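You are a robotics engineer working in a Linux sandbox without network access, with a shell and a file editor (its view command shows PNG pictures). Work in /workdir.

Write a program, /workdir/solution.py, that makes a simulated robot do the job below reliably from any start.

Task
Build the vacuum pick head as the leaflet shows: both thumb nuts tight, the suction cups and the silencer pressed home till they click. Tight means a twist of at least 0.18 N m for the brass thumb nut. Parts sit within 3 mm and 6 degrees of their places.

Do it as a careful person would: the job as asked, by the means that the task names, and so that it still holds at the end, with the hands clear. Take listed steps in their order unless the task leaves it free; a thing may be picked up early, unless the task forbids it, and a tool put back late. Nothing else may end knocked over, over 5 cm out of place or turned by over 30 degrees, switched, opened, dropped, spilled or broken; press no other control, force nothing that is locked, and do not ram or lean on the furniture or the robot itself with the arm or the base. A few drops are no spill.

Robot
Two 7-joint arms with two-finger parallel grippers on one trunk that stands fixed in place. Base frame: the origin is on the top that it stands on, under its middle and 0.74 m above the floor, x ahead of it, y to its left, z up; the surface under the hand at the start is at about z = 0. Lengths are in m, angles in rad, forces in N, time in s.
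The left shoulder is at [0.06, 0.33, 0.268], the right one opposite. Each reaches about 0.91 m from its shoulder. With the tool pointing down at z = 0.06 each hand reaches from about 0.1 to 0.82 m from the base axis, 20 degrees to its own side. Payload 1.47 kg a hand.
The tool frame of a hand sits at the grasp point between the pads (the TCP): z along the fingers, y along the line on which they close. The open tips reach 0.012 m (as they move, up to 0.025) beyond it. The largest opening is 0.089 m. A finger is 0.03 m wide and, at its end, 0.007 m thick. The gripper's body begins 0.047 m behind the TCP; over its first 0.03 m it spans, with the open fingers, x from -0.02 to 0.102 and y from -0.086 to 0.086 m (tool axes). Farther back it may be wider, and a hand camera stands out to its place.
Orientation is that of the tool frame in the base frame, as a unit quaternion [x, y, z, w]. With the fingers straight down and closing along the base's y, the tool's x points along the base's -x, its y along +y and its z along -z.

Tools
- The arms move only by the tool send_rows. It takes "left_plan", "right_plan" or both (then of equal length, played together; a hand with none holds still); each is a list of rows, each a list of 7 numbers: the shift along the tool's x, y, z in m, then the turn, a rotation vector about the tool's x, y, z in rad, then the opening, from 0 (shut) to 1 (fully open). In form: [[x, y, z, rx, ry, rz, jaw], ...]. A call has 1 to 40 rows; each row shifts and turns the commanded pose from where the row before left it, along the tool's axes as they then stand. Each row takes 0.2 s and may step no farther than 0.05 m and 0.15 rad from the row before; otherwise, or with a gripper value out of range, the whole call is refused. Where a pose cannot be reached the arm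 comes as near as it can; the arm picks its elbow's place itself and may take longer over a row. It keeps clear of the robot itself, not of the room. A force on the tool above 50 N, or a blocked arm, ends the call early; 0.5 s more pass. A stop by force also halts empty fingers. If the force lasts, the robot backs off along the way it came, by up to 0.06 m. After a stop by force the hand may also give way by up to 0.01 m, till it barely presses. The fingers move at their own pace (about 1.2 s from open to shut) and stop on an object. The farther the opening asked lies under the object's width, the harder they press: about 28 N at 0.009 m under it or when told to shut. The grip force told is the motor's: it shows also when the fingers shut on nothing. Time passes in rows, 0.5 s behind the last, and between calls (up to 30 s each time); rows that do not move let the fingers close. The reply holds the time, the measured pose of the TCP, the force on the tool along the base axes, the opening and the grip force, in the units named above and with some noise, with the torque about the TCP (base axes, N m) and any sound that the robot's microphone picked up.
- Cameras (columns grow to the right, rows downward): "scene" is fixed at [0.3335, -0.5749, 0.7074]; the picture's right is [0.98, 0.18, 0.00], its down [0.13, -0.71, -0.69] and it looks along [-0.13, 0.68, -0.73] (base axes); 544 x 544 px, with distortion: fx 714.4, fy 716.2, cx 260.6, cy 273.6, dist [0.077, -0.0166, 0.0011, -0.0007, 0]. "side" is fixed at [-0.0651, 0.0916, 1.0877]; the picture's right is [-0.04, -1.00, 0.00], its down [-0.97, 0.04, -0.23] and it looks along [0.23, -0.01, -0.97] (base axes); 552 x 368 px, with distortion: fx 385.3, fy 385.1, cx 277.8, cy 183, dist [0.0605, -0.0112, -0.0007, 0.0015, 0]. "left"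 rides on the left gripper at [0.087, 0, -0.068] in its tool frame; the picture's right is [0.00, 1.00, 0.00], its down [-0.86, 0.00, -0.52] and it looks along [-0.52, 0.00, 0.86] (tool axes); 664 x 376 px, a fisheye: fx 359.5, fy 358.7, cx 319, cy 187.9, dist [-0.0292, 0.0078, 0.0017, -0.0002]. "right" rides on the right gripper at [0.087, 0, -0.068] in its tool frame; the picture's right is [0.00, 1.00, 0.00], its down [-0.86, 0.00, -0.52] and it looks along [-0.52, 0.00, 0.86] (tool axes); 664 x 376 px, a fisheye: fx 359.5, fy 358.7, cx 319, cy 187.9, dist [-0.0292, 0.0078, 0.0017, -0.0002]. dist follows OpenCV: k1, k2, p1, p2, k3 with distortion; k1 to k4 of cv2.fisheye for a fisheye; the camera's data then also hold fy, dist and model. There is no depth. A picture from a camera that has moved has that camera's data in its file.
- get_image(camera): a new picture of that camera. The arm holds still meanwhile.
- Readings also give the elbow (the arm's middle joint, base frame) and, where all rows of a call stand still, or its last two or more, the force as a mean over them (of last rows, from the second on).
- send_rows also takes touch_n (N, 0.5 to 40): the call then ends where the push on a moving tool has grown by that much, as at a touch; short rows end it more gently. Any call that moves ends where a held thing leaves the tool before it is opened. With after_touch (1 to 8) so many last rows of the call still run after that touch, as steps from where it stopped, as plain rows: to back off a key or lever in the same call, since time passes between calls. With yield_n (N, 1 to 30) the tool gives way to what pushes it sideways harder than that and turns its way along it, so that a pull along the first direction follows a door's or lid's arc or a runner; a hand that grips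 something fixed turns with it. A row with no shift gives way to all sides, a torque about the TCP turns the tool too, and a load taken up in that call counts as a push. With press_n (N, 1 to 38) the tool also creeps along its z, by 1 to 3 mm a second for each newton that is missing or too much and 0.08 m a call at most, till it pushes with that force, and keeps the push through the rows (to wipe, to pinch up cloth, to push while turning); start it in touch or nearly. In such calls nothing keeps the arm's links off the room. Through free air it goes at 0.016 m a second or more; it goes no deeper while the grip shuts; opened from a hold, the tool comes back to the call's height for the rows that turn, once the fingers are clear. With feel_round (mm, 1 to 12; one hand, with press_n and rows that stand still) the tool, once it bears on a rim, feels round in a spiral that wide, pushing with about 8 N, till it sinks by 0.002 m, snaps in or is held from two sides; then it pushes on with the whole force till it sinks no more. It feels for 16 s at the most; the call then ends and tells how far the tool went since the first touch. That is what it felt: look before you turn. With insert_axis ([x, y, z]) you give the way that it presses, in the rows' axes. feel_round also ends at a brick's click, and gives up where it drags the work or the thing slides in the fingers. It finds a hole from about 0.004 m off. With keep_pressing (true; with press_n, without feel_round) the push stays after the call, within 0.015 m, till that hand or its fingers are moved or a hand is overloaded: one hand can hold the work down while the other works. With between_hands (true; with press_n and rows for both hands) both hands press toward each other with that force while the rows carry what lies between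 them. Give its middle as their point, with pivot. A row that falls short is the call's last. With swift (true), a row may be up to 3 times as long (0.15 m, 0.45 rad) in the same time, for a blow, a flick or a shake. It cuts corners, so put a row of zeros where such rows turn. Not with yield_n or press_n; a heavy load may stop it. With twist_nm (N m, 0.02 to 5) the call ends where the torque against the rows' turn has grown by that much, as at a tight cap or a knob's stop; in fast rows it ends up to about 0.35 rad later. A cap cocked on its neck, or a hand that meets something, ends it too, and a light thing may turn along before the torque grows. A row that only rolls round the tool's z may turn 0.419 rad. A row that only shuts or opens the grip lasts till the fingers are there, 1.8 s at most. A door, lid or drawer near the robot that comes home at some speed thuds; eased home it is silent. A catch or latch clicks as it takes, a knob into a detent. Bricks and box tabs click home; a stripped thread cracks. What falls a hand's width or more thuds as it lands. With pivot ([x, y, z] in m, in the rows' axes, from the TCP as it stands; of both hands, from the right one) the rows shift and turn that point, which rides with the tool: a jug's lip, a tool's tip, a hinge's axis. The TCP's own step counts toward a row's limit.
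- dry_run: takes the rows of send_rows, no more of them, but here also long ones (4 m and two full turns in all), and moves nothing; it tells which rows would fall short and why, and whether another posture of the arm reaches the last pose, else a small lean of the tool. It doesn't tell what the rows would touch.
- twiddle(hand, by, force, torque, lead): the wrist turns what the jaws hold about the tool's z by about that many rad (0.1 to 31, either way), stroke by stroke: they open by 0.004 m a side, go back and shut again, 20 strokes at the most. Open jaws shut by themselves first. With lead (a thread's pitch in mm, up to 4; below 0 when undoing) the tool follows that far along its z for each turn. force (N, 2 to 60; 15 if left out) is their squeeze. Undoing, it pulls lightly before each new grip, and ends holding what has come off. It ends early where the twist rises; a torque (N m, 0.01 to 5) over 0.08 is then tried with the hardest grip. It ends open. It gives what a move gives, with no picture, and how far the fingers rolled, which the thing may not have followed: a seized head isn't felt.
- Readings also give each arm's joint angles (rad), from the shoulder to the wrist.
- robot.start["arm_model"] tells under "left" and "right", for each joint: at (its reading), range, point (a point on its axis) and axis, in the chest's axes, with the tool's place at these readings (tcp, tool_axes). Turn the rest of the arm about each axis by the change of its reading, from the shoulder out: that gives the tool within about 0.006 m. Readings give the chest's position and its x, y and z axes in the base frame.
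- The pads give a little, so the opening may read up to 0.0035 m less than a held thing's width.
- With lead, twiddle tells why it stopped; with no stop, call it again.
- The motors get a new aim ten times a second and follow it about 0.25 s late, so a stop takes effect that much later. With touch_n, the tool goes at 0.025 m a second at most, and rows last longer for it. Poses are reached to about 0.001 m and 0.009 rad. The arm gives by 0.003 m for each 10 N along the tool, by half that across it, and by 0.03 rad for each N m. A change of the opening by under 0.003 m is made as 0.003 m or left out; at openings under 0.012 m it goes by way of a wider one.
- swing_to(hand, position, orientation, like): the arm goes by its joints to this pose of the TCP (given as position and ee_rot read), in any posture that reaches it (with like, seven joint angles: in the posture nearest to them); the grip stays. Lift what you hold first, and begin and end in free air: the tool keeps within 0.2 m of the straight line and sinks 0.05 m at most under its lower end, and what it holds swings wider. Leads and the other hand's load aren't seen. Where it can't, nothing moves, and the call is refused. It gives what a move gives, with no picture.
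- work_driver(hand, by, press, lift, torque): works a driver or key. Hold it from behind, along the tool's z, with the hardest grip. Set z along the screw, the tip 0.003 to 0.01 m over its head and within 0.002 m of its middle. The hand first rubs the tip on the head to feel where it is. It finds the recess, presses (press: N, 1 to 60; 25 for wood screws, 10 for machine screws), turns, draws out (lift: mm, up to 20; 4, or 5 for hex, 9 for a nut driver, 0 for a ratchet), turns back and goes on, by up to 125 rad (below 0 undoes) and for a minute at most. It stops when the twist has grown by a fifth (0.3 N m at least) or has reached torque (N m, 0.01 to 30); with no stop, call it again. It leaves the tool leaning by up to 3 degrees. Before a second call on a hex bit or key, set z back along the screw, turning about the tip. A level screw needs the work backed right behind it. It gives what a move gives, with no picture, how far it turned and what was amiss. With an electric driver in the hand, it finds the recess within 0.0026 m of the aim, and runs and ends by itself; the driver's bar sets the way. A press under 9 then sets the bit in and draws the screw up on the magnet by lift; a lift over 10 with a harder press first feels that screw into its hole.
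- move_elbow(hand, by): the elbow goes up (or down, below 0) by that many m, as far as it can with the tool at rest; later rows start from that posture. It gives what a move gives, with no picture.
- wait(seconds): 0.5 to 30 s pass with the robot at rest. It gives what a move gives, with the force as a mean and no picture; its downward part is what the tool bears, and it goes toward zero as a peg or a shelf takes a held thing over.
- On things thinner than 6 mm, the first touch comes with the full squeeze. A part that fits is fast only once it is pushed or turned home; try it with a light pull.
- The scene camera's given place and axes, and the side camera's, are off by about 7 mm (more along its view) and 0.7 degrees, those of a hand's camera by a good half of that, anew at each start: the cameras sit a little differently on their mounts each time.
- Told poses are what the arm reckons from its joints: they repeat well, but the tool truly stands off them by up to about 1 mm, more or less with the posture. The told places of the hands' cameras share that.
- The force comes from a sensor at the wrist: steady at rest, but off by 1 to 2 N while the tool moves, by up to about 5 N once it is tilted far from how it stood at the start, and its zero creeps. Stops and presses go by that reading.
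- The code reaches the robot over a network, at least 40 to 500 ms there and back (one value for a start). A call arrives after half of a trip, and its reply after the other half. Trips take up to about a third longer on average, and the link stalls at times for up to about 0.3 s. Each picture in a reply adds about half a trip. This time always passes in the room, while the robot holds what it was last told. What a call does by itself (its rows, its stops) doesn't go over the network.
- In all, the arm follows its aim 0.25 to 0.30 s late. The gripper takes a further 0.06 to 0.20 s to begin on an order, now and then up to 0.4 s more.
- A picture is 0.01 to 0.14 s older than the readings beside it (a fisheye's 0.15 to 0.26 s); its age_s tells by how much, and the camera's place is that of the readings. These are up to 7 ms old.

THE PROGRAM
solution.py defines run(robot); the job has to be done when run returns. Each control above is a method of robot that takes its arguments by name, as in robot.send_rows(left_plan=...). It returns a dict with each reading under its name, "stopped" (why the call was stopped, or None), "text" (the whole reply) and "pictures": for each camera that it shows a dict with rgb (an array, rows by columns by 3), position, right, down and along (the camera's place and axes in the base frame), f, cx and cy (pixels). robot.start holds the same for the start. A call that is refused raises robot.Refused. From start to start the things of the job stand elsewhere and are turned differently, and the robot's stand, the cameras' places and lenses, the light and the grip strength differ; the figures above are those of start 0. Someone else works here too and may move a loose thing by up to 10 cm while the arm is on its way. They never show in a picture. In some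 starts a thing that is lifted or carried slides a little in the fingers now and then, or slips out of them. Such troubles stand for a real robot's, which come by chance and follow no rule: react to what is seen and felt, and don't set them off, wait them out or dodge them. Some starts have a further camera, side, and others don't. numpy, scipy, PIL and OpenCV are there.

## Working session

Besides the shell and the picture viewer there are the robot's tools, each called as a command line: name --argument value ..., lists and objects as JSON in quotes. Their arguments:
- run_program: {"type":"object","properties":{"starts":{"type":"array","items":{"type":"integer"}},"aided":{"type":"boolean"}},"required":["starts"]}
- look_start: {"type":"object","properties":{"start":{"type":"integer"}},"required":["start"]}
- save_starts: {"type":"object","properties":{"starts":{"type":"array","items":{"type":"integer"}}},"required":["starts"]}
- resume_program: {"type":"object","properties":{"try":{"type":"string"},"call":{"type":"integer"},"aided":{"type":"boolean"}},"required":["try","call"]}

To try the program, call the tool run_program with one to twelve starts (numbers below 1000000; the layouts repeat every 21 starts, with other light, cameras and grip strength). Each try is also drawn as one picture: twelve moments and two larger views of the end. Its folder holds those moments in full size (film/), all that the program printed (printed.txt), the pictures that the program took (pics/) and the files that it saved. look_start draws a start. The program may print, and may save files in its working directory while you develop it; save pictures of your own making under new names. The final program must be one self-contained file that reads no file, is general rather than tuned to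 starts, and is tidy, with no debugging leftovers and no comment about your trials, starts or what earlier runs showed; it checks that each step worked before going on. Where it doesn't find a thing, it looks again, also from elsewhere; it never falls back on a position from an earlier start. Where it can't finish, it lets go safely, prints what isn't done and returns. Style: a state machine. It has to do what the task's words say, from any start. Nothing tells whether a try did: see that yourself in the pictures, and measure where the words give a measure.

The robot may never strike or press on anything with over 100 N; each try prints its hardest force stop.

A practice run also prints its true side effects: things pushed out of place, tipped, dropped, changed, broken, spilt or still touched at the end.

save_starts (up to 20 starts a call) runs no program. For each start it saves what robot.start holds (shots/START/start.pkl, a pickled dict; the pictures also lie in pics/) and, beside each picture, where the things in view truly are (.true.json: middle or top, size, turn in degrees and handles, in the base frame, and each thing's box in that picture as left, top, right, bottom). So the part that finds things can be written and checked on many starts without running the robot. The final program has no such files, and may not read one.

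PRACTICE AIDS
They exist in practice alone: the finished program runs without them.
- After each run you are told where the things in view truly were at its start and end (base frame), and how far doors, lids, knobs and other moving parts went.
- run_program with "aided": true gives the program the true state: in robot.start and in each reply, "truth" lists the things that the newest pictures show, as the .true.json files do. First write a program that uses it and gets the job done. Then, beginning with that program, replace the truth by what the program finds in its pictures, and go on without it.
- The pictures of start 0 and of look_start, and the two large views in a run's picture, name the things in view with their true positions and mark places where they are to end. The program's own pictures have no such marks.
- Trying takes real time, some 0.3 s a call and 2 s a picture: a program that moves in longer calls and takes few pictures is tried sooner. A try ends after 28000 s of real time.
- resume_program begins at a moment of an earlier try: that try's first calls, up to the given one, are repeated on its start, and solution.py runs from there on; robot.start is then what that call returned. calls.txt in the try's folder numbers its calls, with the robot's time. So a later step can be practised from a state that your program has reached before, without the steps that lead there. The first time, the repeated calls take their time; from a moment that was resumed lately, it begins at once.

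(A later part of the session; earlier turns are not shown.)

```bash
cd /workdir && sed -n 1950,2441p solution.py
```

```text
# ----------------------------------------------------------------- the job

SURVEY_STOPS = [(64, 0.014), (11, 0.03), (-42, 0.06), (-95, WIDEST)]  # headings, and openings for calibrating
LEAD, TIGHT = 0.00125, 0.3  # of the studs' thread, and the twist given to the nuts
PUSH = {CUP: 24, SILENCER: 26}
WEIGHT = {MANIFOLD: 6.6, PLATE: 2.4}
RUBS = rad([90, 0, 45, 135, 90])  # the ways in which a flat part that hangs is rubbed, from the manifold's length
MOST_TROUBLES, MOST_STEPS, SPARE_LOOKS = 22, 600, 4  # for each seat; the looks are for parts that can wait


class State(enum.Enum):
    SURVEY = enum.auto()     # look over the whole table and calibrate the hand cameras
    CHOOSE = enum.auto()     # decide on the next errand
    SEARCH = enum.auto()     # look elsewhere for a part that is missing
    INSPECT = enum.auto()    # look from a new side at things for which no errand is found
    APPROACH = enum.auto()   # hover over the errand's part and look at it
    DRAG = enum.auto()       # draw a part that cannot be gripped out of its tight place
    GRASP = enum.auto()      # grip the part, check its width and lift it
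    TURN_OVER = enum.auto()  # hand a fallen part to the other hand, which takes it the right way up
    CARRY = enum.auto()      # bring the part over its target and look at both
    SET_DOWN = enum.auto()   # leave the part on a free spot of the table
    LAY_IN = enum.auto()     # lower a flat part into its pocket or over the studs
    LIFT_OFF = enum.auto()   # take a flat part that stays askew off again, to begin anew from the table
    INSERT = enum.auto()     # set a round part onto its stud or barb, or into its port
    PRESS = enum.auto()      # push a cup or the silencer till it clicks
    SCREW = enum.auto()      # turn a thumb nut till the wrist feels that it is tight
    RELEASE = enum.auto()    # let go, back off and see whether the part stays
    RECOVER = enum.auto()    # after a trouble, back off and look again
    FINISH = enum.auto()     # let go of anything held and park the arm
    END = enum.auto()


class Job:
    """The state machine. One arm works at a time; the other one is parked."""

    def __init__(self, robot):
        self.arms = {hand: Arm(robot, hand) for hand in HANDS}
        self.arm = self.arms["right"]
        self.world = self.planner = self.errand = self.view = None
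        self.todo = list(SEATS)
        self.holding = self.retaken = False
        self.way_out = []  # poses that lead the hand from its work back into free air
        self.leads = {}    # for each missing kind, the places that have yet to be looked at
        self.troubles = self.steps = self.looks = self.retakes = self.hovers = self.tries = 0

    def run(self):
        state = State.SURVEY
        while state is not State.END:
            self.steps += 1
            if self.troubles > MOST_TROUBLES or self.steps > MOST_STEPS:
                state = State.FINISH
            try:
                state = getattr(self, state.name.lower())()
            except Exception as trouble:
                print(f"{state.name}: {trouble}")
                self.troubles += 1
                state = State.END if state is State.FINISH else State.RECOVER
        print("Not done: " + ", ".join(seat.name for seat in self.todo) if self.todo else "The pick head is built.")

    # What the states share.

    @property
    def manifold(self):
        return next(iter(self.world.of_kind(MANIFOLD)), None)

    def snapshot(self, arm):
        """A picture with the pose, the opening and the parts of the robot that go with it."""
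        picture, other = arm.picture(), self.arms[OTHER[arm.hand]]
        own = arm_at(arm.hand, arm.joints)[1][BEAD_LINK < 3]
        return picture, arm.tool, arm.opening, np.vstack([FIXED_BEADS, arm_beads(other.hand, other.joints), own])

    def look(self):
        arm, errand = self.arm, self.errand
        self.view = View(*self.snapshot(arm), arm.mount, arm.tint)
        if self.holding:
            errand.thing.frame = arm.tool @ errand.hold
            found = fit_held(self.view, errand.thing)
            errand.thing.fresh = found.quality > 0.5
            if errand.thing.fresh and distance(found.frame, errand.thing.frame) > 0.0018 * errand.thing.kind.round:
                errand.thing.frame, errand.hold = found.frame, inverse(arm.tool) @ found.frame
        seat = next(iter(self.todo), None)
        self.world.look(self.view, [errand.thing] if self.holding else [], seat)
        fitted = self.manifold.fitted if self.manifold else {}
        if seat in fitted and not seat.kind.round and seat.is_home(fitted[seat]):
            self.tick_off(seat, "seen")

    def travel(self, hand, tool, goal=None):
        """Bring a hand to a pose; if it doesn't get there, the goal that this was for takes the blame."""
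        if hand != self.arm.hand:
            self.travel(self.arm.hand, parked(self.arm.hand))
            self.arm = self.planner.arm = self.arms[hand]
        load = place_beads(self.errand.hold, self.errand.thing.beads()) if self.holding else NO_LOAD
        try:
            self.arm.travel(self.planner.space(hand, self.world.things), tool, load)
        except Trouble as trouble:
            self.check_grip()
            self.blame(tool if goal is None else goal, trouble)
        self.check_grip()

    def descend(self, way, goal):
        """Go down to a goal by some poses, if the arm can; the same poses will lead it out again."""
        if not self.arm.reaches([*way, goal]):
            self.blame(goal, "the arm cannot go all the way down")
        self.way_out = way[::-1]
        self.arm.move(*way)

    def back_off(self):
        way, self.way_out = [tool for tool in self.way_out if tool[2, 3] > self.arm.aim[2, 3] + 0.001], []
        if way:
            self.arm.move(*way)

    def blame(self, tool, why):
        """Give up on a tool pose, so that the planner prefers others."""
        self.planner.failures.append((self.arm.hand, tool))
        raise Trouble(why)

    def check_grip(self):
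        if self.holding and not self.arm.grips(self.errand.width):
            raise Trouble(f"the {self.errand.thing.kind.name} is not in the fingers")

    def short_of(self, height):
        """How far the held part's underside is above a height."""
        return self.arm.tool[2, 3] - self.errand.place[2, 3] + self.errand.seat.home - height

    def come_to_entry(self, goal):
        """Bring the held part just above its seat, unless it has been taken up there."""
        seat, place = self.errand.seat, self.errand.place
        if not self.retaken:
            entry = withdrawn(place, seat.entry - seat.home + 0.007 + 0.005 * (not seat.kind.round), 0)
            self.descend([withdrawn(place), withdrawn(place, RISE, 0), entry], goal)
        self.way_out = [withdrawn(place, RISE, 0), withdrawn(place)]
        self.check_grip()

    def check_entry(self):
        seat = self.errand.seat
        self.check_grip()
        if self.short_of(max(seat.entry - 0.003, seat.sunk + 0.003)) > 0:
            self.tries += 1
            self.blame(self.errand.place, f"the {seat.kind.name} does not find its way in")

    def tick_off(self, seat, evidence):
        print(f"Done: {seat.name} ({evidence})")
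        self.todo.remove(seat)
        self.manifold.fitted[seat] = seat.place
        self.troubles = self.steps = self.looks = self.retakes = 0
        self.planner.failures, self.planner.tried, self.leads = [], [], {}

    def lacking(self):
        """The kinds of which fewer are known than the job still needs, the most urgent first."""
        fitted = self.manifold.fitted if self.manifold else {}
        needed = [MANIFOLD] + [seat.kind for seat in self.todo if seat not in fitted]
        return [kind for kind in dict.fromkeys(needed) if len(self.world.of_kind(kind)) < needed.count(kind)]

    # The states. Each returns the next one.

    def survey(self):
        for arm in self.arms.values():
            arm.move(shifted(arm.aim, max(HIGH - arm.aim[2, 3], 0.001) * UP))
            arm.call("move_elbow", hand=arm.hand, by=0.3)
        self.arm, other = sorted(self.arms.values(), key=lambda arm: SIDE[arm.hand] * arm.tool[1, 3])
        views, unseen = [], [Thing(UNSEEN, np.eye(4))]
        for arm, idle, stops in ((other, self.arm, SURVEY_STOPS), (self.arm, other, SURVEY_STOPS[::-1])):
            idle.travel(Space(idle.hand, unseen, arm.joints), parked(idle.hand))
            shots = []
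            for heading, opening in stops:
                tool = around_base(arm.hand, 0.33, rad(heading + 7 * self.troubles), HIGH, rad(12))
                arm.travel(Space(arm.hand, unseen, idle.joints), tool)
                arm.grip(opening)
                shots.append(self.snapshot(arm))
            arm.tint = table_colour([shot[0] for shot in shots])
            seen = [View(*shot, MOUNT, arm.tint) for shot in shots]
            arm.mount = calibrate(seen)
            for view in seen:
                view.aim(arm.mount)
            views += seen
        self.world = World(views)
        if not self.world.of_kind(EASEL) and self.troubles < 2:
            raise Trouble("the leaflet, which the arms must keep clear of, does not show")
        self.planner = Planner(self.world, self.arm)
        return State.CHOOSE

    def choose(self):
        if not self.todo:
            return State.FINISH
        self.leads = {kind: self.leads.get(kind) for kind in self.lacking()}
        seat, manifold = self.todo[0], self.manifold
        if not manifold or not (seat in manifold.fitted or self.world.of_kind(seat.kind)):
            kind = seat.kind if manifold else MANIFOLD
            if self.leads[kind] != []:
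                return State.SEARCH
            print(f"No {kind.name} is to be found.")
            return State.FINISH
        if self.looks < SPARE_LOOKS and any(leads != [] for leads in self.leads.values()):
            self.looks += 1
            return State.SEARCH
        self.planner.daring = min(0.0005 * (self.troubles + self.hovers // 2), 0.004)
        errand = self.planner.next_errand(manifold, self.todo)
        if not errand:
            return State.INSPECT
        self.errand = errand
        hover = withdrawn(self.errand.pick)
        if not (self.view and self.errand.hand == self.arm.hand and alike(hover, self.view.tool)):
            return State.APPROACH
        if not self.errand.thing.fresh:
            if self.errand.thing in self.world.loose() and self.troubles % 2:
                self.world.lose(self.errand.thing)
            self.blame(self.errand.pick, f"the {self.errand.thing.kind.name} does not show clearly")
        self.hovers = 0
        return State.DRAG if self.errand.hold is None else State.GRASP

    def search(self):
        kind = next(kind for kind, leads in self.leads.items() if leads != [])
        leads = self.leads[kind] = self.leads[kind] or self.planner.leads(kind)
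        while leads:
            point, far = leads[0]
            vantage = self.planner.vantage(point, far)
            leads[:] = [(other, span) for other, span in leads if span != far or np.linalg.norm(other - point) > 0.05]
            if vantage:
                self.travel(*vantage)
                self.arm.grip(WIDEST)
                self.look()
                points = np.array([point] + [other for other, _ in leads])
                shown = self.view.shows(points, Solids.of(self.world.of_kind(*FLAT_KINDS)))[1:]
                leads[:] = [(other, span) for (other, span), seen in zip(leads, shown)
                            if not seen or np.linalg.norm(other - self.view.eye) > span + 0.16]
                break
        return State.CHOOSE

    def inspect(self):
        seat = self.todo[0]
        things = self.world.of_kind(seat.kind) + [self.manifold] + self.planner.neighbours(self.manifold)
        del self.planner.failures[:len(self.planner.failures) // 3]
        thing = things[self.troubles % len(things)]
        vantage = self.planner.vantage(thing.middle, 0.14)
        if vantage:
            self.planner.failures.append(vantage)
            self.travel(*vantage)
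            self.arm.grip(WIDEST)
            self.look()
            if thing in self.world.loose() and not thing.fresh:
                self.world.lose(thing)
        raise Trouble(f"no way is found to bring a {seat.kind.name} to its seat")

    def approach(self):
        self.hovers += 1
        if self.hovers % 8 == 0:
            self.blame(self.errand.pick, "no grasp stands up to a closer look")
        self.travel(self.errand.hand, withdrawn(self.errand.pick), self.errand.pick)
        self.arm.grip(self.errand.opening)
        self.look()
        return State.CHOOSE

    def drag(self):
        arm, errand = self.arm, self.errand
        way = errand.target[:3, 3] - errand.thing.frame[:3, 3]
        lowest = errand.pick[2, 3] - lowest_corner(errand.pick, 0.0) + 0.001
        self.planner.failures.append((arm.hand, errand.pick))
        arm.grip(0)
        self.descend([withdrawn(errand.pick), withdrawn(errand.pick, 0.015, 0)], errand.pick)
        for _ in range(5):
            arm.lower(lowest, 6)
            arm.feel(shifted(arm.aim, way / 5), 15)
        errand.thing.frame = errand.target
        self.way_out = [withdrawn(arm.aim, RISE, 0), withdrawn(errand.pick)]
        self.back_off()
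        arm.grip(errand.opening)
        self.look()
        return State.CHOOSE

    def grasp(self):
        arm, errand = self.arm, self.errand
        pick, kind = errand.pick, errand.thing.kind
        arm.grip(errand.opening)
        self.descend([withdrawn(pick), withdrawn(pick, 0), withdrawn(pick, 0, BACK / 2)], pick)
        if arm.feel(pick, 4) and distance(arm.tool, pick) > 0.002:
            self.blame(pick, f"the fingers met something above the {kind.name}")
        arm.grip(0)
        if not arm.grips(errand.width):
            self.blame(pick, f"the fingers shut on {arm.opening:.4f} m instead of the {kind.name}")
        errand.hold = shifted(errand.hold, carry(inverse(arm.tool), pick[:3, 3]) * [1, 0, 1])
        self.holding, self.retaken = True, errand.thing not in self.world.things
        self.tries, arm.clicked = 0, False
        if self.retaken:
            height = self.manifold.fitted.pop(errand.seat)[2, 3]
            errand.target = shifted(arm.aim @ errand.hold, (errand.seat.home - height) * UP)
            self.retakes += 1
            return State.INSERT if kind.round else State.LAY_IN if self.retakes % 2 else State.LIFT_OFF
        self.world.things.remove(errand.thing)
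        clear = shifted(pick, escape(errand.thing))
        self.way_out = [withdrawn(pick, SKIM, 0), withdrawn(clear, SKIM, 0)] if distance(pick, clear) else []
        self.way_out += [withdrawn(clear, RISE if pick[2, 3] > 0.05 else LIFT, 0), withdrawn(clear)]
        self.back_off()
        self.check_grip()
        return State.TURN_OVER if fallen(errand.thing) else State.CARRY

    def turn_over(self):
        giver, errand, thing = self.arm, self.errand, self.errand.thing
        idle = taker = self.arms[OTHER[giver.hand]]
        give, take = self.planner.meeting(errand)
        self.travel(giver.hand, give)
        try:
            things = self.world.things + [replace(thing, frame=give @ errand.hold)]
            taker.travel(self.planner.space(taker.hand, things, give), withdrawn(take, 0, APART))
            taker.grip(thing.kind.width + PLAY + 0.008)
            taker.move(withdrawn(take, 0))
            if not taker.feel(take, 4) and distance(taker.tool, take) < 0.003:
                taker.grip(0)
            if not taker.grips(thing.kind.width):
                self.blame(give, f"the other hand does not get hold of the {thing.kind.name}")
            idle, self.arm, self.planner.arm = giver, taker, taker
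            thing.frame, hold = flat(*take[:2, 3]), inverse(take) @ give @ errand.hold
            self.errand = replace(errand, hand=taker.hand, hold=hold, opening=thing.kind.width + PLAY, target=None)
        finally:
            idle.grip(idle.opening + 0.02)
            idle.move(withdrawn(idle.aim, 0, APART))
            idle.travel(self.planner.space(idle.hand, self.world.things, self.arm.aim), parked(idle.hand))
        self.errand = self.planner.renewed(self.errand, self.manifold)
        return State.CARRY

    def carry(self):
        self.tries, self.retaken = self.tries + 1, False
        if self.tries > 4 and self.errand.seat:
            self.errand = self.planner.renewed(replace(self.errand, seat=None, target=None), self.manifold)
        planned = self.errand.place
        self.travel(self.errand.hand, self.planner.lookout(self.errand), planned)
        self.look()
        self.errand = errand = self.planner.renewed(self.errand, self.manifold)
        if not alike(errand.place, planned):
            return State.CARRY
        if not errand.seat:
            return State.SET_DOWN
        if not self.manifold.fresh:
            self.blame(planned, "the manifold does not show clearly")
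        if errand.thing.kind.round:
            return State.INSERT
        if not errand.thing.fresh:
            self.tries += 2
            raise Trouble(f"the {errand.thing.kind.name} does not show in the fingers as it should")
        return State.LAY_IN

    def set_down(self):
        arm, place = self.arm, self.errand.place
        self.descend([withdrawn(place), withdrawn(place, LIFT, 0)], place)
        self.check_grip()
        if arm.feel(shifted(place, -0.003 * UP), 3, 0.003) and arm.tool[2, 3] > place[2, 3] + 0.002:
            arm.bear(3 + WEIGHT.get(self.errand.thing.kind, 0), leash=arm.tool[2, 3] - place[2, 3])
        if arm.tool[2, 3] > place[2, 3] + 0.008:
            self.errand.target = None
            self.blame(place, f"the {self.errand.thing.kind.name} met something above the table")
        return State.RELEASE

    def lay_in(self):
        arm, seat, place = self.arm, self.errand.seat, self.errand.place
        sunk = shifted(place, 0 if self.retaken else (seat.sunk - seat.home) * UP)
        sunk = above(sunk, seat.kind.width, MANIFOLD.top + 0.0005)
        self.come_to_entry(sunk)
        for turn in RUBS:
            if not arm.lower(sunk[2, 3], 7):
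                break
            self.check_grip()
            if self.short_of(seat.entry - 0.007) < 0:
                arm.circle_in()
            else:
                arm.rub(self.manifold.frame[:3, :3] @ about(2, turn)[:3, 0] * 0.003)
        else:
            self.check_entry()
        return State.RELEASE

    def lift_off(self):
        errand = self.errand
        self.way_out = [withdrawn(errand.pick, RISE, 0), withdrawn(errand.pick)]
        if self.arm.feel(self.way_out[0], 4 + WEIGHT.get(errand.thing.kind, 0)):
            return State.LAY_IN
        self.back_off()
        self.errand = self.planner.renewed(replace(errand, seat=None, target=None), self.manifold)
        return State.CARRY

    def insert(self):
        arm, seat, place = self.arm, self.errand.seat, self.errand.place
        sunk = shifted(place, (seat.sunk - seat.home) * UP)
        self.come_to_entry(sunk)
        if self.short_of(seat.sunk) > 0:
            arm.feel(shifted(sunk, -0.002 * UP), 3, 0.002)
        if self.short_of(seat.sunk) > 0.002:
            arm.bear(8)
            if self.short_of(seat.sunk) > 0.003:
                arm.feel_round(PUSH.get(seat.kind, 8))
            arm.bear(0)
        self.check_entry()
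        if self.short_of(seat.sunk) > 0.003:
            return State.RELEASE
        return State.SCREW if seat.kind is NUT else State.PRESS

    def press(self):
        arm, seat = self.arm, self.errand.seat
        for more in (0, 9):
            if not arm.clicked:
                arm.bear(PUSH[seat.kind] + more)
        arm.bear(0)
        if self.retaken and not arm.clicked:
            if not arm.bear(-4, leash=0.003):
                self.blame(self.errand.place, f"the {seat.kind.name} does not click and comes off")
            arm.bear(0)
        if arm.clicked or self.retaken:
            self.tick_off(seat, "heard" if arm.clicked else "tried with a pull")
        return State.RELEASE

    def screw(self):
        arm, errand, seat = self.arm, self.errand, self.errand.seat
        first, last = self.planner.stroke(arm, errand.opening)
        if last - first < 0.4:
            self.planner.failures.append((arm.hand, errand.place))
            return State.RELEASE
        free_turn = 2 * np.pi * self.short_of(seat.home) / LEAD
        lowest, turned = errand.place[2, 3], 0.0
        self.holding, self.way_out = False, [withdrawn(errand.place)]
        self.manifold.fitted[seat] = lifted(seat.sunk, seat.x)
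        while turned < free_turn + 20:
            start, angle = arm.wrist, last - arm.wrist
            lead = np.clip(2 * np.pi * (arm.aim[2, 3] - lowest) / max(angle, 0.1), 0, LEAD)
            pace = 0.4 if turned + angle < free_turn - 3 else 0.2
            stopped = angle > 0.1 and arm.roll(angle, pace, lead, twist_nm=0.12)
            turned += max(arm.wrist - start, 0.3)
            for _ in range(10 * stopped):
                if arm.torque[2] > TIGHT or arm.wrist > last + 0.1:
                    break
                arm.roll(0.05, 0.025)
            if stopped and arm.torque[2] > 0.8 * TIGHT:
                self.tick_off(seat, f"{arm.torque[2]:.2f} N m")
                return State.RELEASE
            arm.grip(NUT.width + 0.009)
            arm.roll(first - arm.wrist, 0.41)
            arm.grip(0)
            if not arm.grips(NUT.width):
                break
        raise Trouble("the thumb nut does not draw tight")

    def release(self):
        arm, errand = self.arm, self.errand
        thing, seat = errand.thing, errand.seat
        self.holding, self.way_out = False, [withdrawn(arm.aim, 0), withdrawn(arm.aim)]
        if not seat:
            thing.frame = errand.target
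            if aslant(thing) and not fallen(thing):
                thing.frame = stance(thing)
            self.world.things.append(thing)
            self.planner.tried.append(thing.middle)
        elif seat in self.todo:
            self.manifold.fitted[seat] = lifted(max(self.short_of(0), seat.home + 0.004), seat.x)
        arm.grip(errand.opening)
        self.back_off()
        self.look()
        if seat in self.todo:
            raise Trouble(f"the {seat.kind.name} is not home")
        return State.CHOOSE

    def recover(self):
        arm = self.arm
        arm.call("wait", seconds=0.5)
        if not self.planner:
            return State.SURVEY
        if self.holding and not arm.grips(self.errand.width):
            self.holding = False
            self.errand.thing.frame = arm.tool @ self.errand.hold
            self.world.lose(self.errand.thing)
        if not self.holding and arm.width == 0:
            arm.grip(max(self.errand.opening, arm.opening + 0.007))
        self.back_off()
        if self.holding:
            self.errand = self.planner.renewed(self.errand, self.manifold)
            return State.CARRY
        self.look()
        return State.CHOOSE

    def finish(self):
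        arm = self.arm
        if self.holding:
            start = arm.aim
            arm.feel(shifted(start, -min(start[2, 3], 0.15) * UP), 3)
            self.holding, self.way_out = False, [withdrawn(arm.aim, 0), withdrawn(arm.aim)]
        if arm.width == 0:
            arm.grip(arm.opening + 0.01)
        self.back_off()
        if self.planner:
            self.travel(arm.hand, parked(arm.hand))
        return State.END


def run(robot):
    Job(robot).run()
```

```bash
cd /workdir && cat tmp/t110.py; cat tmp/res234.py; cat build.sh; cat dev/z_log*; sed -n 30,70p runs/051_start252/calls.txt | cut -c1-160; ls runs/051_start252/pics | head -80
```

```text
from lib import *
import json
L=load(47,234);sn=first_snap(L)
print({h:(np.round(1e3*(inverse(MOUNT)@m)[:3,3],1),np.round(np.degrees(turn_of(inverse(MOUNT)@m)),2)) for h,m in sn['mounts'].items()})
def pv(name,opening,run='046_start234',sn=sn):
    h=name.split('_')[1];j=json.load(open(f'/workdir/runs/{run}/pics/{name}.json'));j['rgb']=cv2.imread(f'/workdir/runs/{run}/pics/{name}.png')[...,::-1].copy()
    C=np.eye(4);C[:3,:3]=Rotation.from_matrix(np.array([j['right'],j['down'],j['along']]).T).as_matrix();C[:3,3]=j['position']
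    tool=C@inverse(MOUNT);q=posture(h,tool)[0];o=OTHER[h]
    rb=np.vstack([FIXED_BEADS,arm_beads(o,posture(o,parked(o))[0]),arm_at(h,q)[1][BEAD_LINK<3]])
    v=View(j,tool,opening,rb,sn['mounts'][h],sn['tints'][h]);v.raw=j['rgb'];v.hand=h;return v
def st(F): return f"[{F[0,3]*1e3:.1f} {F[1,3]*1e3:.1f} {F[2,3]*1e3:.1f}] yaw {np.degrees(yaw_of(F)):.2f} pitch {np.degrees(np.arcsin(F[2,0])):.1f} roll {np.degrees(np.arcsin(F[2,1])):.1f}"
if __name__=='__main__':
  for f in sorted(glob.glob('/workdir/runs/046_start234/pics/*.png'))[12:]:
    n=os.path.basename(f)[:-4];v=pv(n,.06);T=v.tool
    print(n,np.round(T[:3,3],4),'yaw',round(np.degrees(np.arctan2(-T[0,1],T[1,1])),2),'lean',round(np.degrees(np.arcsin(T[2,0])),1))
from lib import *
import base64,subprocess
L=load(47,234);sn=copy.deepcopy(next(l['after'] for l in L if l.get('after') and l['after']['todo']==10))
m=next(t for t in sn['things'] if t['kind']=='manifold');w=sys.argv[1]
if w=='a': m['frame']=flat(.340,-.1775,rad(-90.3));m['fitted']={0:lifted(.0205,MIDDLE)};sn.update(todo=11,hand='right',n=2)
else:
    m['frame']=flat(.337,-.1775,rad(-88.45)) if w=='b' else flat(.329,-.1775,rad(-87.3));m['fitted']={0:SEATS[0].place,1:lifted(.037,MIDDLE)};sn.update(todo=10,hand='left',n=2)
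    sn['things']=[t for t in sn['things'] if t['kind']!='gasket']
sn['code']=sys.argv[2] if len(sys.argv)>2 else ''
subprocess.run('/workdir/build.sh',shell=True,cwd='/workdir')
t=open('/workdir/solution.py').read().replace("RESUME=''","RESUME='"+base64.b64encode(pickle.dumps(sn)).decode()+"'");open('/workdir/solution.py','w').write(t)
#!/bin/sh
# build.sh [final]
cd /workdir
if [ "$1" = final ]; then cat dev/[a-f]_*.py > solution.py; else cat dev/[a-f]_*.py dev/z_log.py > solution.py; fi
python -m pyflakes solution.py 2>/dev/null; python -c "import ast;ast.parse(open('solution.py').read())"; wc -l solution.py


# ---- development logging (not part of the final program)
import pickle, time, traceback, base64
RESUME=''
def run(robot):
    log=[]; last={}; tr=open('trace.txt','w',buffering=1); cpu=[time.process_time()]
    def say(*a): print(f"{last.get('clock',0):7.1f}",*a,file=tr)
    def f3(v): return '['+' '.join(f'{x:.4f}' for x in v)+']'
    class R:
        Refused=robot.Refused; start=robot.start
        def __getattr__(s,n):
            def f(**k):
                r=getattr(robot,n)(**k)
                if 'left_position' in r: last.update({a:v for a,v in r.items() if a not in('pictures','truth','text')})
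                h=k.get('hand') or k.get('camera') or ('left' if 'left_plan' in k else 'right')
                if n=='get_image':
                    p=dict(r['pictures'][h]); p['png']=cv2.imencode('.png',p.pop('rgb'))[1]
                    log.append(dict(cam=h,pic=p,read=dict(last),truth=r.get('truth'),before=snap())); say('  picture',len(log)-1)
                elif n=='dry_run':
                    if 'every row is in reach' not in r['text']: say('  dry_run',r['text'][:300].replace('\n',' '))
                elif n!='wait':
                    o={a:b for a,b in k.items() if a in('touch_n','press_n','feel_round','twist_nm')}
                    ex={a:b for a,b in r.items() if not a.startswith(('left','right','chest','stop')) and a not in('text','truth','pictures','clock','head pan, tilt')}
                    say('  ',n,h[0],len(k.get(h+'_plan',[])),o or '',f3(r[h+'_position']),r[h+'_force'],r[h+'_wrist_torque'],r[h+'_opening'],np.round(r[h+'_joint angles'],1).tolist(),(r['stopped'] or '')[:110],ex or '')
                    if n=='swing_to' and np.abs(np.array(r[h+'_joint angles'])-k['like']).max()>.2: say('  POSTURE OFF',np.round(k['like'],1))
                return r
            return f
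    job=Job(R())
    def pack(t): return dict(kind=t.kind.name,frame=t.frame.copy(),seen_from=t.seen_from,fresh=t.fresh,fitted={SEATS.index(s):z.copy() for s,z in t.fitted.items()})
    def snap():
        w=job.world; e=job.errand
        if not w: return None
        return dict(things=[pack(t) for t in w.things],missing=[pack(t) for t in w.missing],edges=w.edges,held=pack(e.thing) if job.holding else None,hold=e.hold.copy() if job.holding else None,todo=len(job.todo),mounts={h:a.mount for h,a in job.arms.items()},tints={h:a.tint for h,a in job.arms.items()})
    look=job.look
    def look2():
        look(); log[-1]['after']=snap()
    job.look=look2
    for st in State:
        if st is State.END: continue
        def wrap_state(fn,name):
            def g():
                say(name); t=time.process_time()
                if name=='RELEASE' and job.errand.seat: say('  off',job.errand.seat.name,np.round(1e3*(inverse(job.errand.place)@job.arm.tool)[:3,3],1).tolist())
                try: nxt=fn()
                except Exception as x:
                    say('TROUBLE',name,x); print(f"[{last.get('clock',0):.0f} p{len(log)-1}]",end=' ')
                    if not isinstance(x,(Trouble,robot.Refused)):
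                        traceback.print_exc(file=tr); fr=traceback.extract_tb(x.__traceback__)[-1]; print('BUG',fr.name,fr.lineno,end=' '); job.troubles+=5
                    raise
                finally: cpu.append(time.process_time()-t)
                e=job.errand
                if name=='CHOOSE' and nxt in(State.APPROACH,State.GRASP,State.DRAG): say('  errand',e.hand,e.thing.kind.name,'att',attitude(e.thing),'->',e.seat.name if e.seat else 'aside' if e.hold is not None else 'DRAG',f'cost {e.cost:.1f} open {e.opening:.3f} lean {np.degrees(np.arcsin(e.pick[2,0])):.0f}',f3(e.pick[:3,3]),f3(e.target[:3,3]),f'cpu {cpu[-1]:.1f}')
                return nxt
            return g
        setattr(job,st.name.lower(),wrap_state(getattr(job,st.name.lower()),st.name))
    if RESUME:
        sn=pickle.loads(base64.b64decode(RESUME));K={k.name:k for k in (*FLAT_KINDS,*PARTS)}
        def unpack(t): return Thing(K[t['kind']],t['frame'].copy(),t['seen_from'],t['fresh'],{SEATS[i]:lifted(z,SEATS[i].x) if np.ndim(z)==0 else z for i,z in t['fitted'].items()})
        def survey():
            w=job.world=World.__new__(World);w.things=[unpack(t) for t in sn['things']];w.missing=[unpack(t) for t in sn['missing']];w.edges=sn['edges'];w.lost_at={}
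            job.todo=SEATS[len(SEATS)-sn['todo']:len(SEATS)-sn['todo']+sn['n']];job.arm=job.arms[sn['hand']];job.planner=Planner(w,job.arm)
            for h,a in job.arms.items(): a.mount,a.tint=sn['mounts'][h],sn['tints'][h]
            job.arm.send([np.zeros(6)]);job.arm.swing(job.arm.joints,job.arm.tool);job.look();exec(sn['code'],globals(),dict(job=job,say=say));return State.CHOOSE
        job.survey=survey
    try: job.run()
    except Exception: traceback.print_exc(limit=-4,file=tr); print(traceback.format_exc(limit=-3))
    print(f"clock {last.get('clock')} pictures {len(log)} cpu {sum(cpu[1:]):.0f}")
    pickle.dump(log,open('log.pkl','wb'))
30 39.2 s get_image
31 41.1 s swing_to
32 42.5 s send_rows
33 43.6 s wait
34 43.6 s get_image
35 45.5 s swing_to
36 46.7 s send_rows
37 47.7 s wait
38 47.8 s get_image
39 66.0 s swing_to
40 67.6 s send_rows
41 68.6 s wait
42 68.7 s get_image
43 70.6 s dry_run
44 72.0 s send_rows
45 73.8 s send_rows
46 75.7 s send_rows
47 77.5 s send_rows
48 79.1 s swing_to
49 80.2 s wait
50 82.0 s send_rows
51 83.0 s wait
52 83.1 s get_image
53 87.1 s swing_to
54 88.6 s send_rows
55 89.6 s wait
56 89.7 s get_image
57 92.4 s swing_to
58 93.4 s wait
59 93.5 s get_image
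60 96.4 s swing_to
61 97.4 s wait
62 97.5 s get_image
63 100.4 s swing_to
64 101.5 s wait
65 101.5 s get_image
66 104.3 s swing_to
67 105.4 s wait
68 105.4 s get_image
69 108.6 s swing_to
70 109.6 s wait
000_left.json
000_left.png
000_right.json
000_right.png
000_scene.json
000_scene.png
000_side.json
000_side.png
012_right.json
012_right.png
017_right.json
017_right.png
022_right.json
022_right.png
027_right.json
027_right.png
032_left.json
032_left.png
036_left.json
036_left.png
041_left.json
041_left.png
046_left.json
046_left.png
051_left.json
051_left.png
064_left.json
064_left.png
069_left.json
069_left.png
072_left.json
072_left.png
076_left.json
076_left.png
080_left.json
080_left.png
083_left.json
083_left.png
087_left.json
087_left.png
090_left.json
090_left.png
094_left.json
094_left.png
097_left.json
097_left.png
101_left.json
101_left.png
104_left.json
104_left.png
108_left.json
108_left.png
113_left.json
113_left.png
116_left.json
116_left.png
120_left.json
120_left.png
124_left.json
124_left.png
129_left.json
129_left.png
132_left.json
132_left.png
136_left.json
136_left.png
139_left.json
139_left.png
144_left.json
144_left.png
147_left.json
147_left.png
152_left.json
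152_left.png
155_left.json
155_left.png
159_left.json
159_left.png
163_right.json
163_right.png
```

```bash
cd /workdir && cp -r dev dev_bak_2030 && grep -n get_image runs/051_start252/calls.txt | head -24 | tr '\n' ';'; echo; cat tmp/lib.py | head -60; cat tmp/ed.py; grep -n "def fit(" -A62 solution.py; grep -n "def grips" -A6 solution.py; sed -n 1548,1556p solution.py
```

```text
10:10 15.0 s get_image;14:14 19.2 s get_image;18:18 23.6 s get_image;22:22 28.9 s get_image;26:26 34.9 s get_image;30:30 39.2 s get_image;34:34 43.6 s get_image;38:38 47.8 s get_image;42:42 68.7 s get_image;52:52 83.1 s get_image;56:56 89.7 s get_image;59:59 93.5 s get_image;62:62 97.5 s get_image;65:65 101.5 s get_image;68:68 105.4 s get_image;71:71 109.7 s get_image;74:74 113.9 s get_image;77:77 118.2 s get_image;80:80 122.9 s get_image;83:83 127.0 s get_image;86:86 131.7 s get_image;89:89 136.0 s get_image;93:93 142.0 s get_image;96:96 145.5 s get_image;
import pickle,sys,time,glob,os
sys.path.insert(0,'/workdir/tmp');from mont import mont
exec(''.join(open(f).read() for f in sorted(glob.glob('/workdir/dev/[a-f]_*.py'))))
def tool_read(d,h): return pose(d[h+'_position'],Rotation.from_quat(d[h+'_ee_rot']).as_rotvec())
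def rbeads(d,h):
    o=OTHER[h];T,b=arm_at(o,d[o+'_joint angles']);own=arm_at(h,d[h+'_joint angles'])[1][BEAD_LINK<3]
    return np.vstack([POST_BEADS,base_beads('left'),base_beads('right'),b,own,place_beads(T,BODY_BEADS)])
def view_of(l,mounts=None,cols=None):
    h=l['cam'];d=l['read'];v=View(l['pic'],tool_read(d,h),d[h+'_opening'],rbeads(d,h),MOUNT if mounts is None else mounts[h],cols[h] if cols else table_colour([l['pic']]));v.hand=h;v.raw=l['pic']['rgb'];return v
def survey_log(s): return pickle.load(open(glob.glob(f'/workdir/runs/0[01][09]_start{s}/log.pkl')[0],'rb'))
def colours_of(L): return {h:table_colour([l['pic'] for l in L if l['cam']==h]) for h in HANDS if any(l['cam']==h for l in L)}
PAL={'table':(0,90,0),'blue':(255,80,0),'gold':(0,220,255),'red':(0,0,255),'pale':(255,255,255),'dark':(120,0,120)}
def classes(v):
    im=np.full(v.raw.shape,60,np.uint8)
    for c in PAL: im[v.masks[c]>0]=PAL[c]
    im[np.isfinite(v.cover)]//=2
    return im
def draw(v,members,im=None,K=1,col=(255,0,255)):
    if im is None: im=cv2.resize(v.raw[...,::-1],None,fx=K,fy=K,interpolation=cv2.INTER_CUBIC)
    for kind,F in members:
        p,n,c=v.outline(kind,F);ok=v.shows(p,Solids([]))
        for u in v.project(p[ok]) if ok.any() else []: cv2.circle(im,tuple(np.round((u+.5)*K-.5).astype(int)),K//2,col,-1)
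    return im
NAMES={'vacuum manifold':MANIFOLD,'sintered filter':FILTER,'hard gasket':GASKET,'cup plate':PLATE,'brass thumb nut':NUT,'suction cup':CUP,'plug-in silencer':SILENCER,'peg board':BOARD,'plate rest':REST,'pick head leaflet':EASEL}
def truth_of(L):
    T={}
    for l in L:
        for t in l['truth'] or []:
            if t['name'] in NAMES: T[(t['name'],tuple(np.round(t['centre'][:2],2)))]=t
    return list(T.values())
def compare(things,T,tol=.004):
    out=[];left=list(things);errs=[]
    for t in T:
        k=NAMES[t['name']];c=np.array(t['centre'])
        mid=lambda x:carry(x.frame,(0,0,t['size'][2]/2 if not k.round else k.top/2))
        cand=[x for x in left if x.kind is k and np.linalg.norm(mid(x)-c)<.03]
        if not cand: out.append(f"MISS {k.name}{c.tolist()}");continue
        x=min(cand,key=lambda x:np.linalg.norm(mid(x)-c));left.remove(x);e=mid(x)-c;errs.append((k,e))
        per=360 if k in(MANIFOLD,EASEL) else 180
        dy=0 if k.round else (np.degrees(yaw_of(x.frame))-t['yaw']+per/2)%per-per/2
        dt=np.degrees(np.arccos(np.clip(x.frame[2,2],-1,1)))-t['tilt']
        if np.linalg.norm(e)>tol or abs(dy)>2 or abs(dt)>5: out.append(f"{k.name} e{(e*1e3).round().astype(int).tolist()} y{dy:.0f} t{dt:.0f}/{t['tilt']}")
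    out+=[f"EXTRA {x.kind.name}{x.middle.round(3).tolist()}" for x in left]
    return out,errs
KINDS={k.name:k for k in NAMES.values()}
def load(run,s):
    L=pickle.load(open(f'/workdir/runs/{run:03d}_start{s}/log.pkl','rb'))
    return L
def dec(l):
    if 'rgb' not in l['pic']: l['pic']['rgb']=cv2.imdecode(l['pic']['png'],1)
    return l
def unpack(t): return Thing(KINDS[t['kind']],t['frame'].copy(),t['seen_from'],t['fresh'],{SEATS[i]:lifted(z,SEATS[i].x) if np.ndim(z)==0 else z for i,z in t['fitted'].items()})
def world_of(sn):
    w=World.__new__(World);w.things=[unpack(t) for t in sn['things']];w.missing=[unpack(t) for t in sn['missing']];w.edges=sn['edges'];w.lost_at={};return w
def first_snap(L): return next(l['before'] for l in L if l['before'])
def view_at(L,i):
    sn=L[i]['before'] or first_snap(L);return view_of(dec(L[i]),sn['mounts'],sn['tints'])
def shown(L,i,which='after',K=1,crop=None):
    v=view_at(L,i);sn=L[i].get(which) or L[i]['before'] or first_snap(L);w=world_of(sn)
    im=draw(v,[m for t in w.things if not t.fresh for m in t.placed()],K=K,col=(255,0,255))
def sub(path, old, new):
    s=open(path).read()
    assert s.count(old)==1, (path, old, s.count(old))
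    open(path,'w').write(s.replace(old,new))
def between(path, start, end, new):
    s=open(path).read()
    assert s.count(start)==1,(start,s.count(start))
    a=s.index(start); b=s.index(end,a+1)
    open(path,'w').write(s[:a]+new+s[b:])
A,B,C,D,E,F=['/workdir/dev/'+n for n in 'a_head.py b_things.py c_sight.py d_plan.py e_arms.py f_job.py'.split()]
690:def fit(sights, frame, slack, reaches, others, hinge=None, close=1.2):
691-    """Move a frame till the members' edges in each (view, members) lie on those of the picture.
692-
693-    It moves along and about the axes of hinge, about as far as slack says for each of the six.
694-    The shares count for the worse of the hinge's x and y, so that a bar's ends weigh as its sides do.
695-    """
696-    hinge = frame if hinge is None else hinge
697-    slack, moved, start = np.asarray(slack, float), np.zeros(6), inverse(hinge) @ frame
698-    for reach in reaches:
699-        matches = []
700-        for view, members in sights:
701-            for n, (kind, place) in enumerate(members):
702-                points, normals, channels = view.outline(kind, frame @ place)
703-                shown = view.shows(points, others + Solids([(k, frame @ p) for k, p in members[n + 1:]]))
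704-                spots = view.project(points)
705-                goals = dot(spots, normals) + view.edges(spots, normals, channels, reach)
706-                matches.append((view, carry(start @ inverse(frame), points), normals, goals, shown))
707-        shown = np.concatenate([match[-1] for match in matches])
708-        if shown.sum() < 5:
709-            return Fit(frame, 0.0, 0.0, 0.0)
710-        for _ in range(3):
711-            slopes, misses = [], []
712-            for view, local, normals, goals, _ in matches:
713-                points = carry(pose(moved[:3], moved[3:]), local)
714-                reached = dot(view.project(carry(hinge, points + 1e-5 * np.eye(4, 3)[:, None])), normals)
715-                pull = (reached[:3] - reached[3]).T / 1e-5
716-                slopes.append(np.c_[pull, np.cross(points - moved[:3], pull)])
717-                misses.append(goals - reached[3])
718-            slopes, misses = np.vstack(slopes), np.nan_to_num(np.concatenate(misses), nan=1e3)
719-            trust = shown / (1 + (misses / (0.3 * reach)) ** 2) ** 2 / max(0.5 * reach, 1.0) ** 2
720-            weighted = (slopes * slack).T * trust
721-            moved += slack * np.linalg.solve(weighted @ (slopes * slack) + np.eye(6),
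722-                                             weighted @ misses - moved / np.maximum(slack, 1e-9))
723-        frame = hinge @ pose(moved[:3], moved[3:]) @ start
724-    bearing = unit(slopes[:, :2]) ** 2
725-    return Fit(frame, np.min((shown & (np.abs(misses) < close)) @ bearing / (shown @ bearing + 0.3)),
726-               np.min(shown @ bearing / bearing.sum(axis=0)) * len(sights), np.min(shown @ bearing))
727-
728-
729-def fit_held(view, thing):
730-    """Fit a part between the pads, which leave it free to slide down and to pitch."""
731-    sideways = 0.0 if thing.kind.round else 1.0
732-    slack = (.0015, .0005 * sideways, .004, 0, .04, .005 * sideways)
733-    hinge = shifted(about(2, np.arctan2(-view.tool[0, 1], view.tool[1, 1])), view.tool[:3, 3])
734-
735-    def best_from(shifts, pitches):
736-        starts = [hinge @ pose((shift, 0, -drop), (0, pitch, 0)) @ inverse(hinge) @ thing.frame
737-                  for shift in shifts for drop in (0, 0.004) for pitch in pitches]
738-        return max((fit([(view, thing.features())], start, slack, (10, 6, 3, 2), Solids([]), hinge, close=1.8)
739-                    for start in starts), key=worth)
740-
741-    def worth(found):
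742-        return found.quality - 15 * min(distance(found.frame, thing.frame), 0.006)
743-
744-    found = best_from(BARBS if thing.kind is PLATE else [0], [0])
745-    if found.quality > 0.75 or thing.kind.round:
746-        return found
747-    return max(found, best_from([0], rad([4, -4, 8, -8, 14, -14])), key=worth)
748-
749-
750-def finger_edges(opening):
751-    """The edges of the dark fingers that their hand's camera sees against the table."""
752-    y, z = opening / 2 - 0.0001, tip(opening)
1939:    def grips(self, width):
1940-        return self.width == 0 and abs(self.opening - width) < 0.004
1941-
1942-    def grip(self, width):
1943-        if abs(width - self.width) > 0.001:
1944-            self.width = width
1945-            self.send([np.zeros(6)])
        """Frames with costs where a hand may leave a part, handy for its seat on a manifold in the frame bed."""
        kind, others, spins = thing.kind, self.world.without(thing), spins_of(thing.kind)
        place = carry(bed, (next((seat.x for seat in SEATS if seat.kind is kind), 0), 0, 0))
        wanted = {taker: self.ease(taker, place) + 0.001 for taker in HANDS}
        worth = self.ease(hand, SPOTS) * np.max([self.ease(taker, SPOTS) * wanted[taker] for taker in HANDS], axis=0)
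        yaws = YAWS[:1 if kind.round else 12]
        frames, worth = frames_at(SPOTS[worth > 0], yaws), np.repeat(worth[worth > 0], len(yaws))
        room = self.clearance(kind, frames, others + [Thing(MANIFOLD, bed)] * (kind is not MANIFOLD))
        if shunned:
```

```bash
cd /workdir && python - <<'E'
import cv2,glob,numpy as np
fs=sorted(glob.glob('runs/051_start252/pics/*.png'))[12:24]
ims=[]
for f in fs:
    im=cv2.imread(f);cv2.putText(im,f.split('/')[-1],(5,20),0,.7,(0,0,255),2);ims.append(cv2.resize(im,(498,282)))
cv2.imwrite('tmp/m252.png',np.vstack([np.hstack(ims[i:i+3]) for i in range(0,12,3)]))
E
```

```text
(no output)
```

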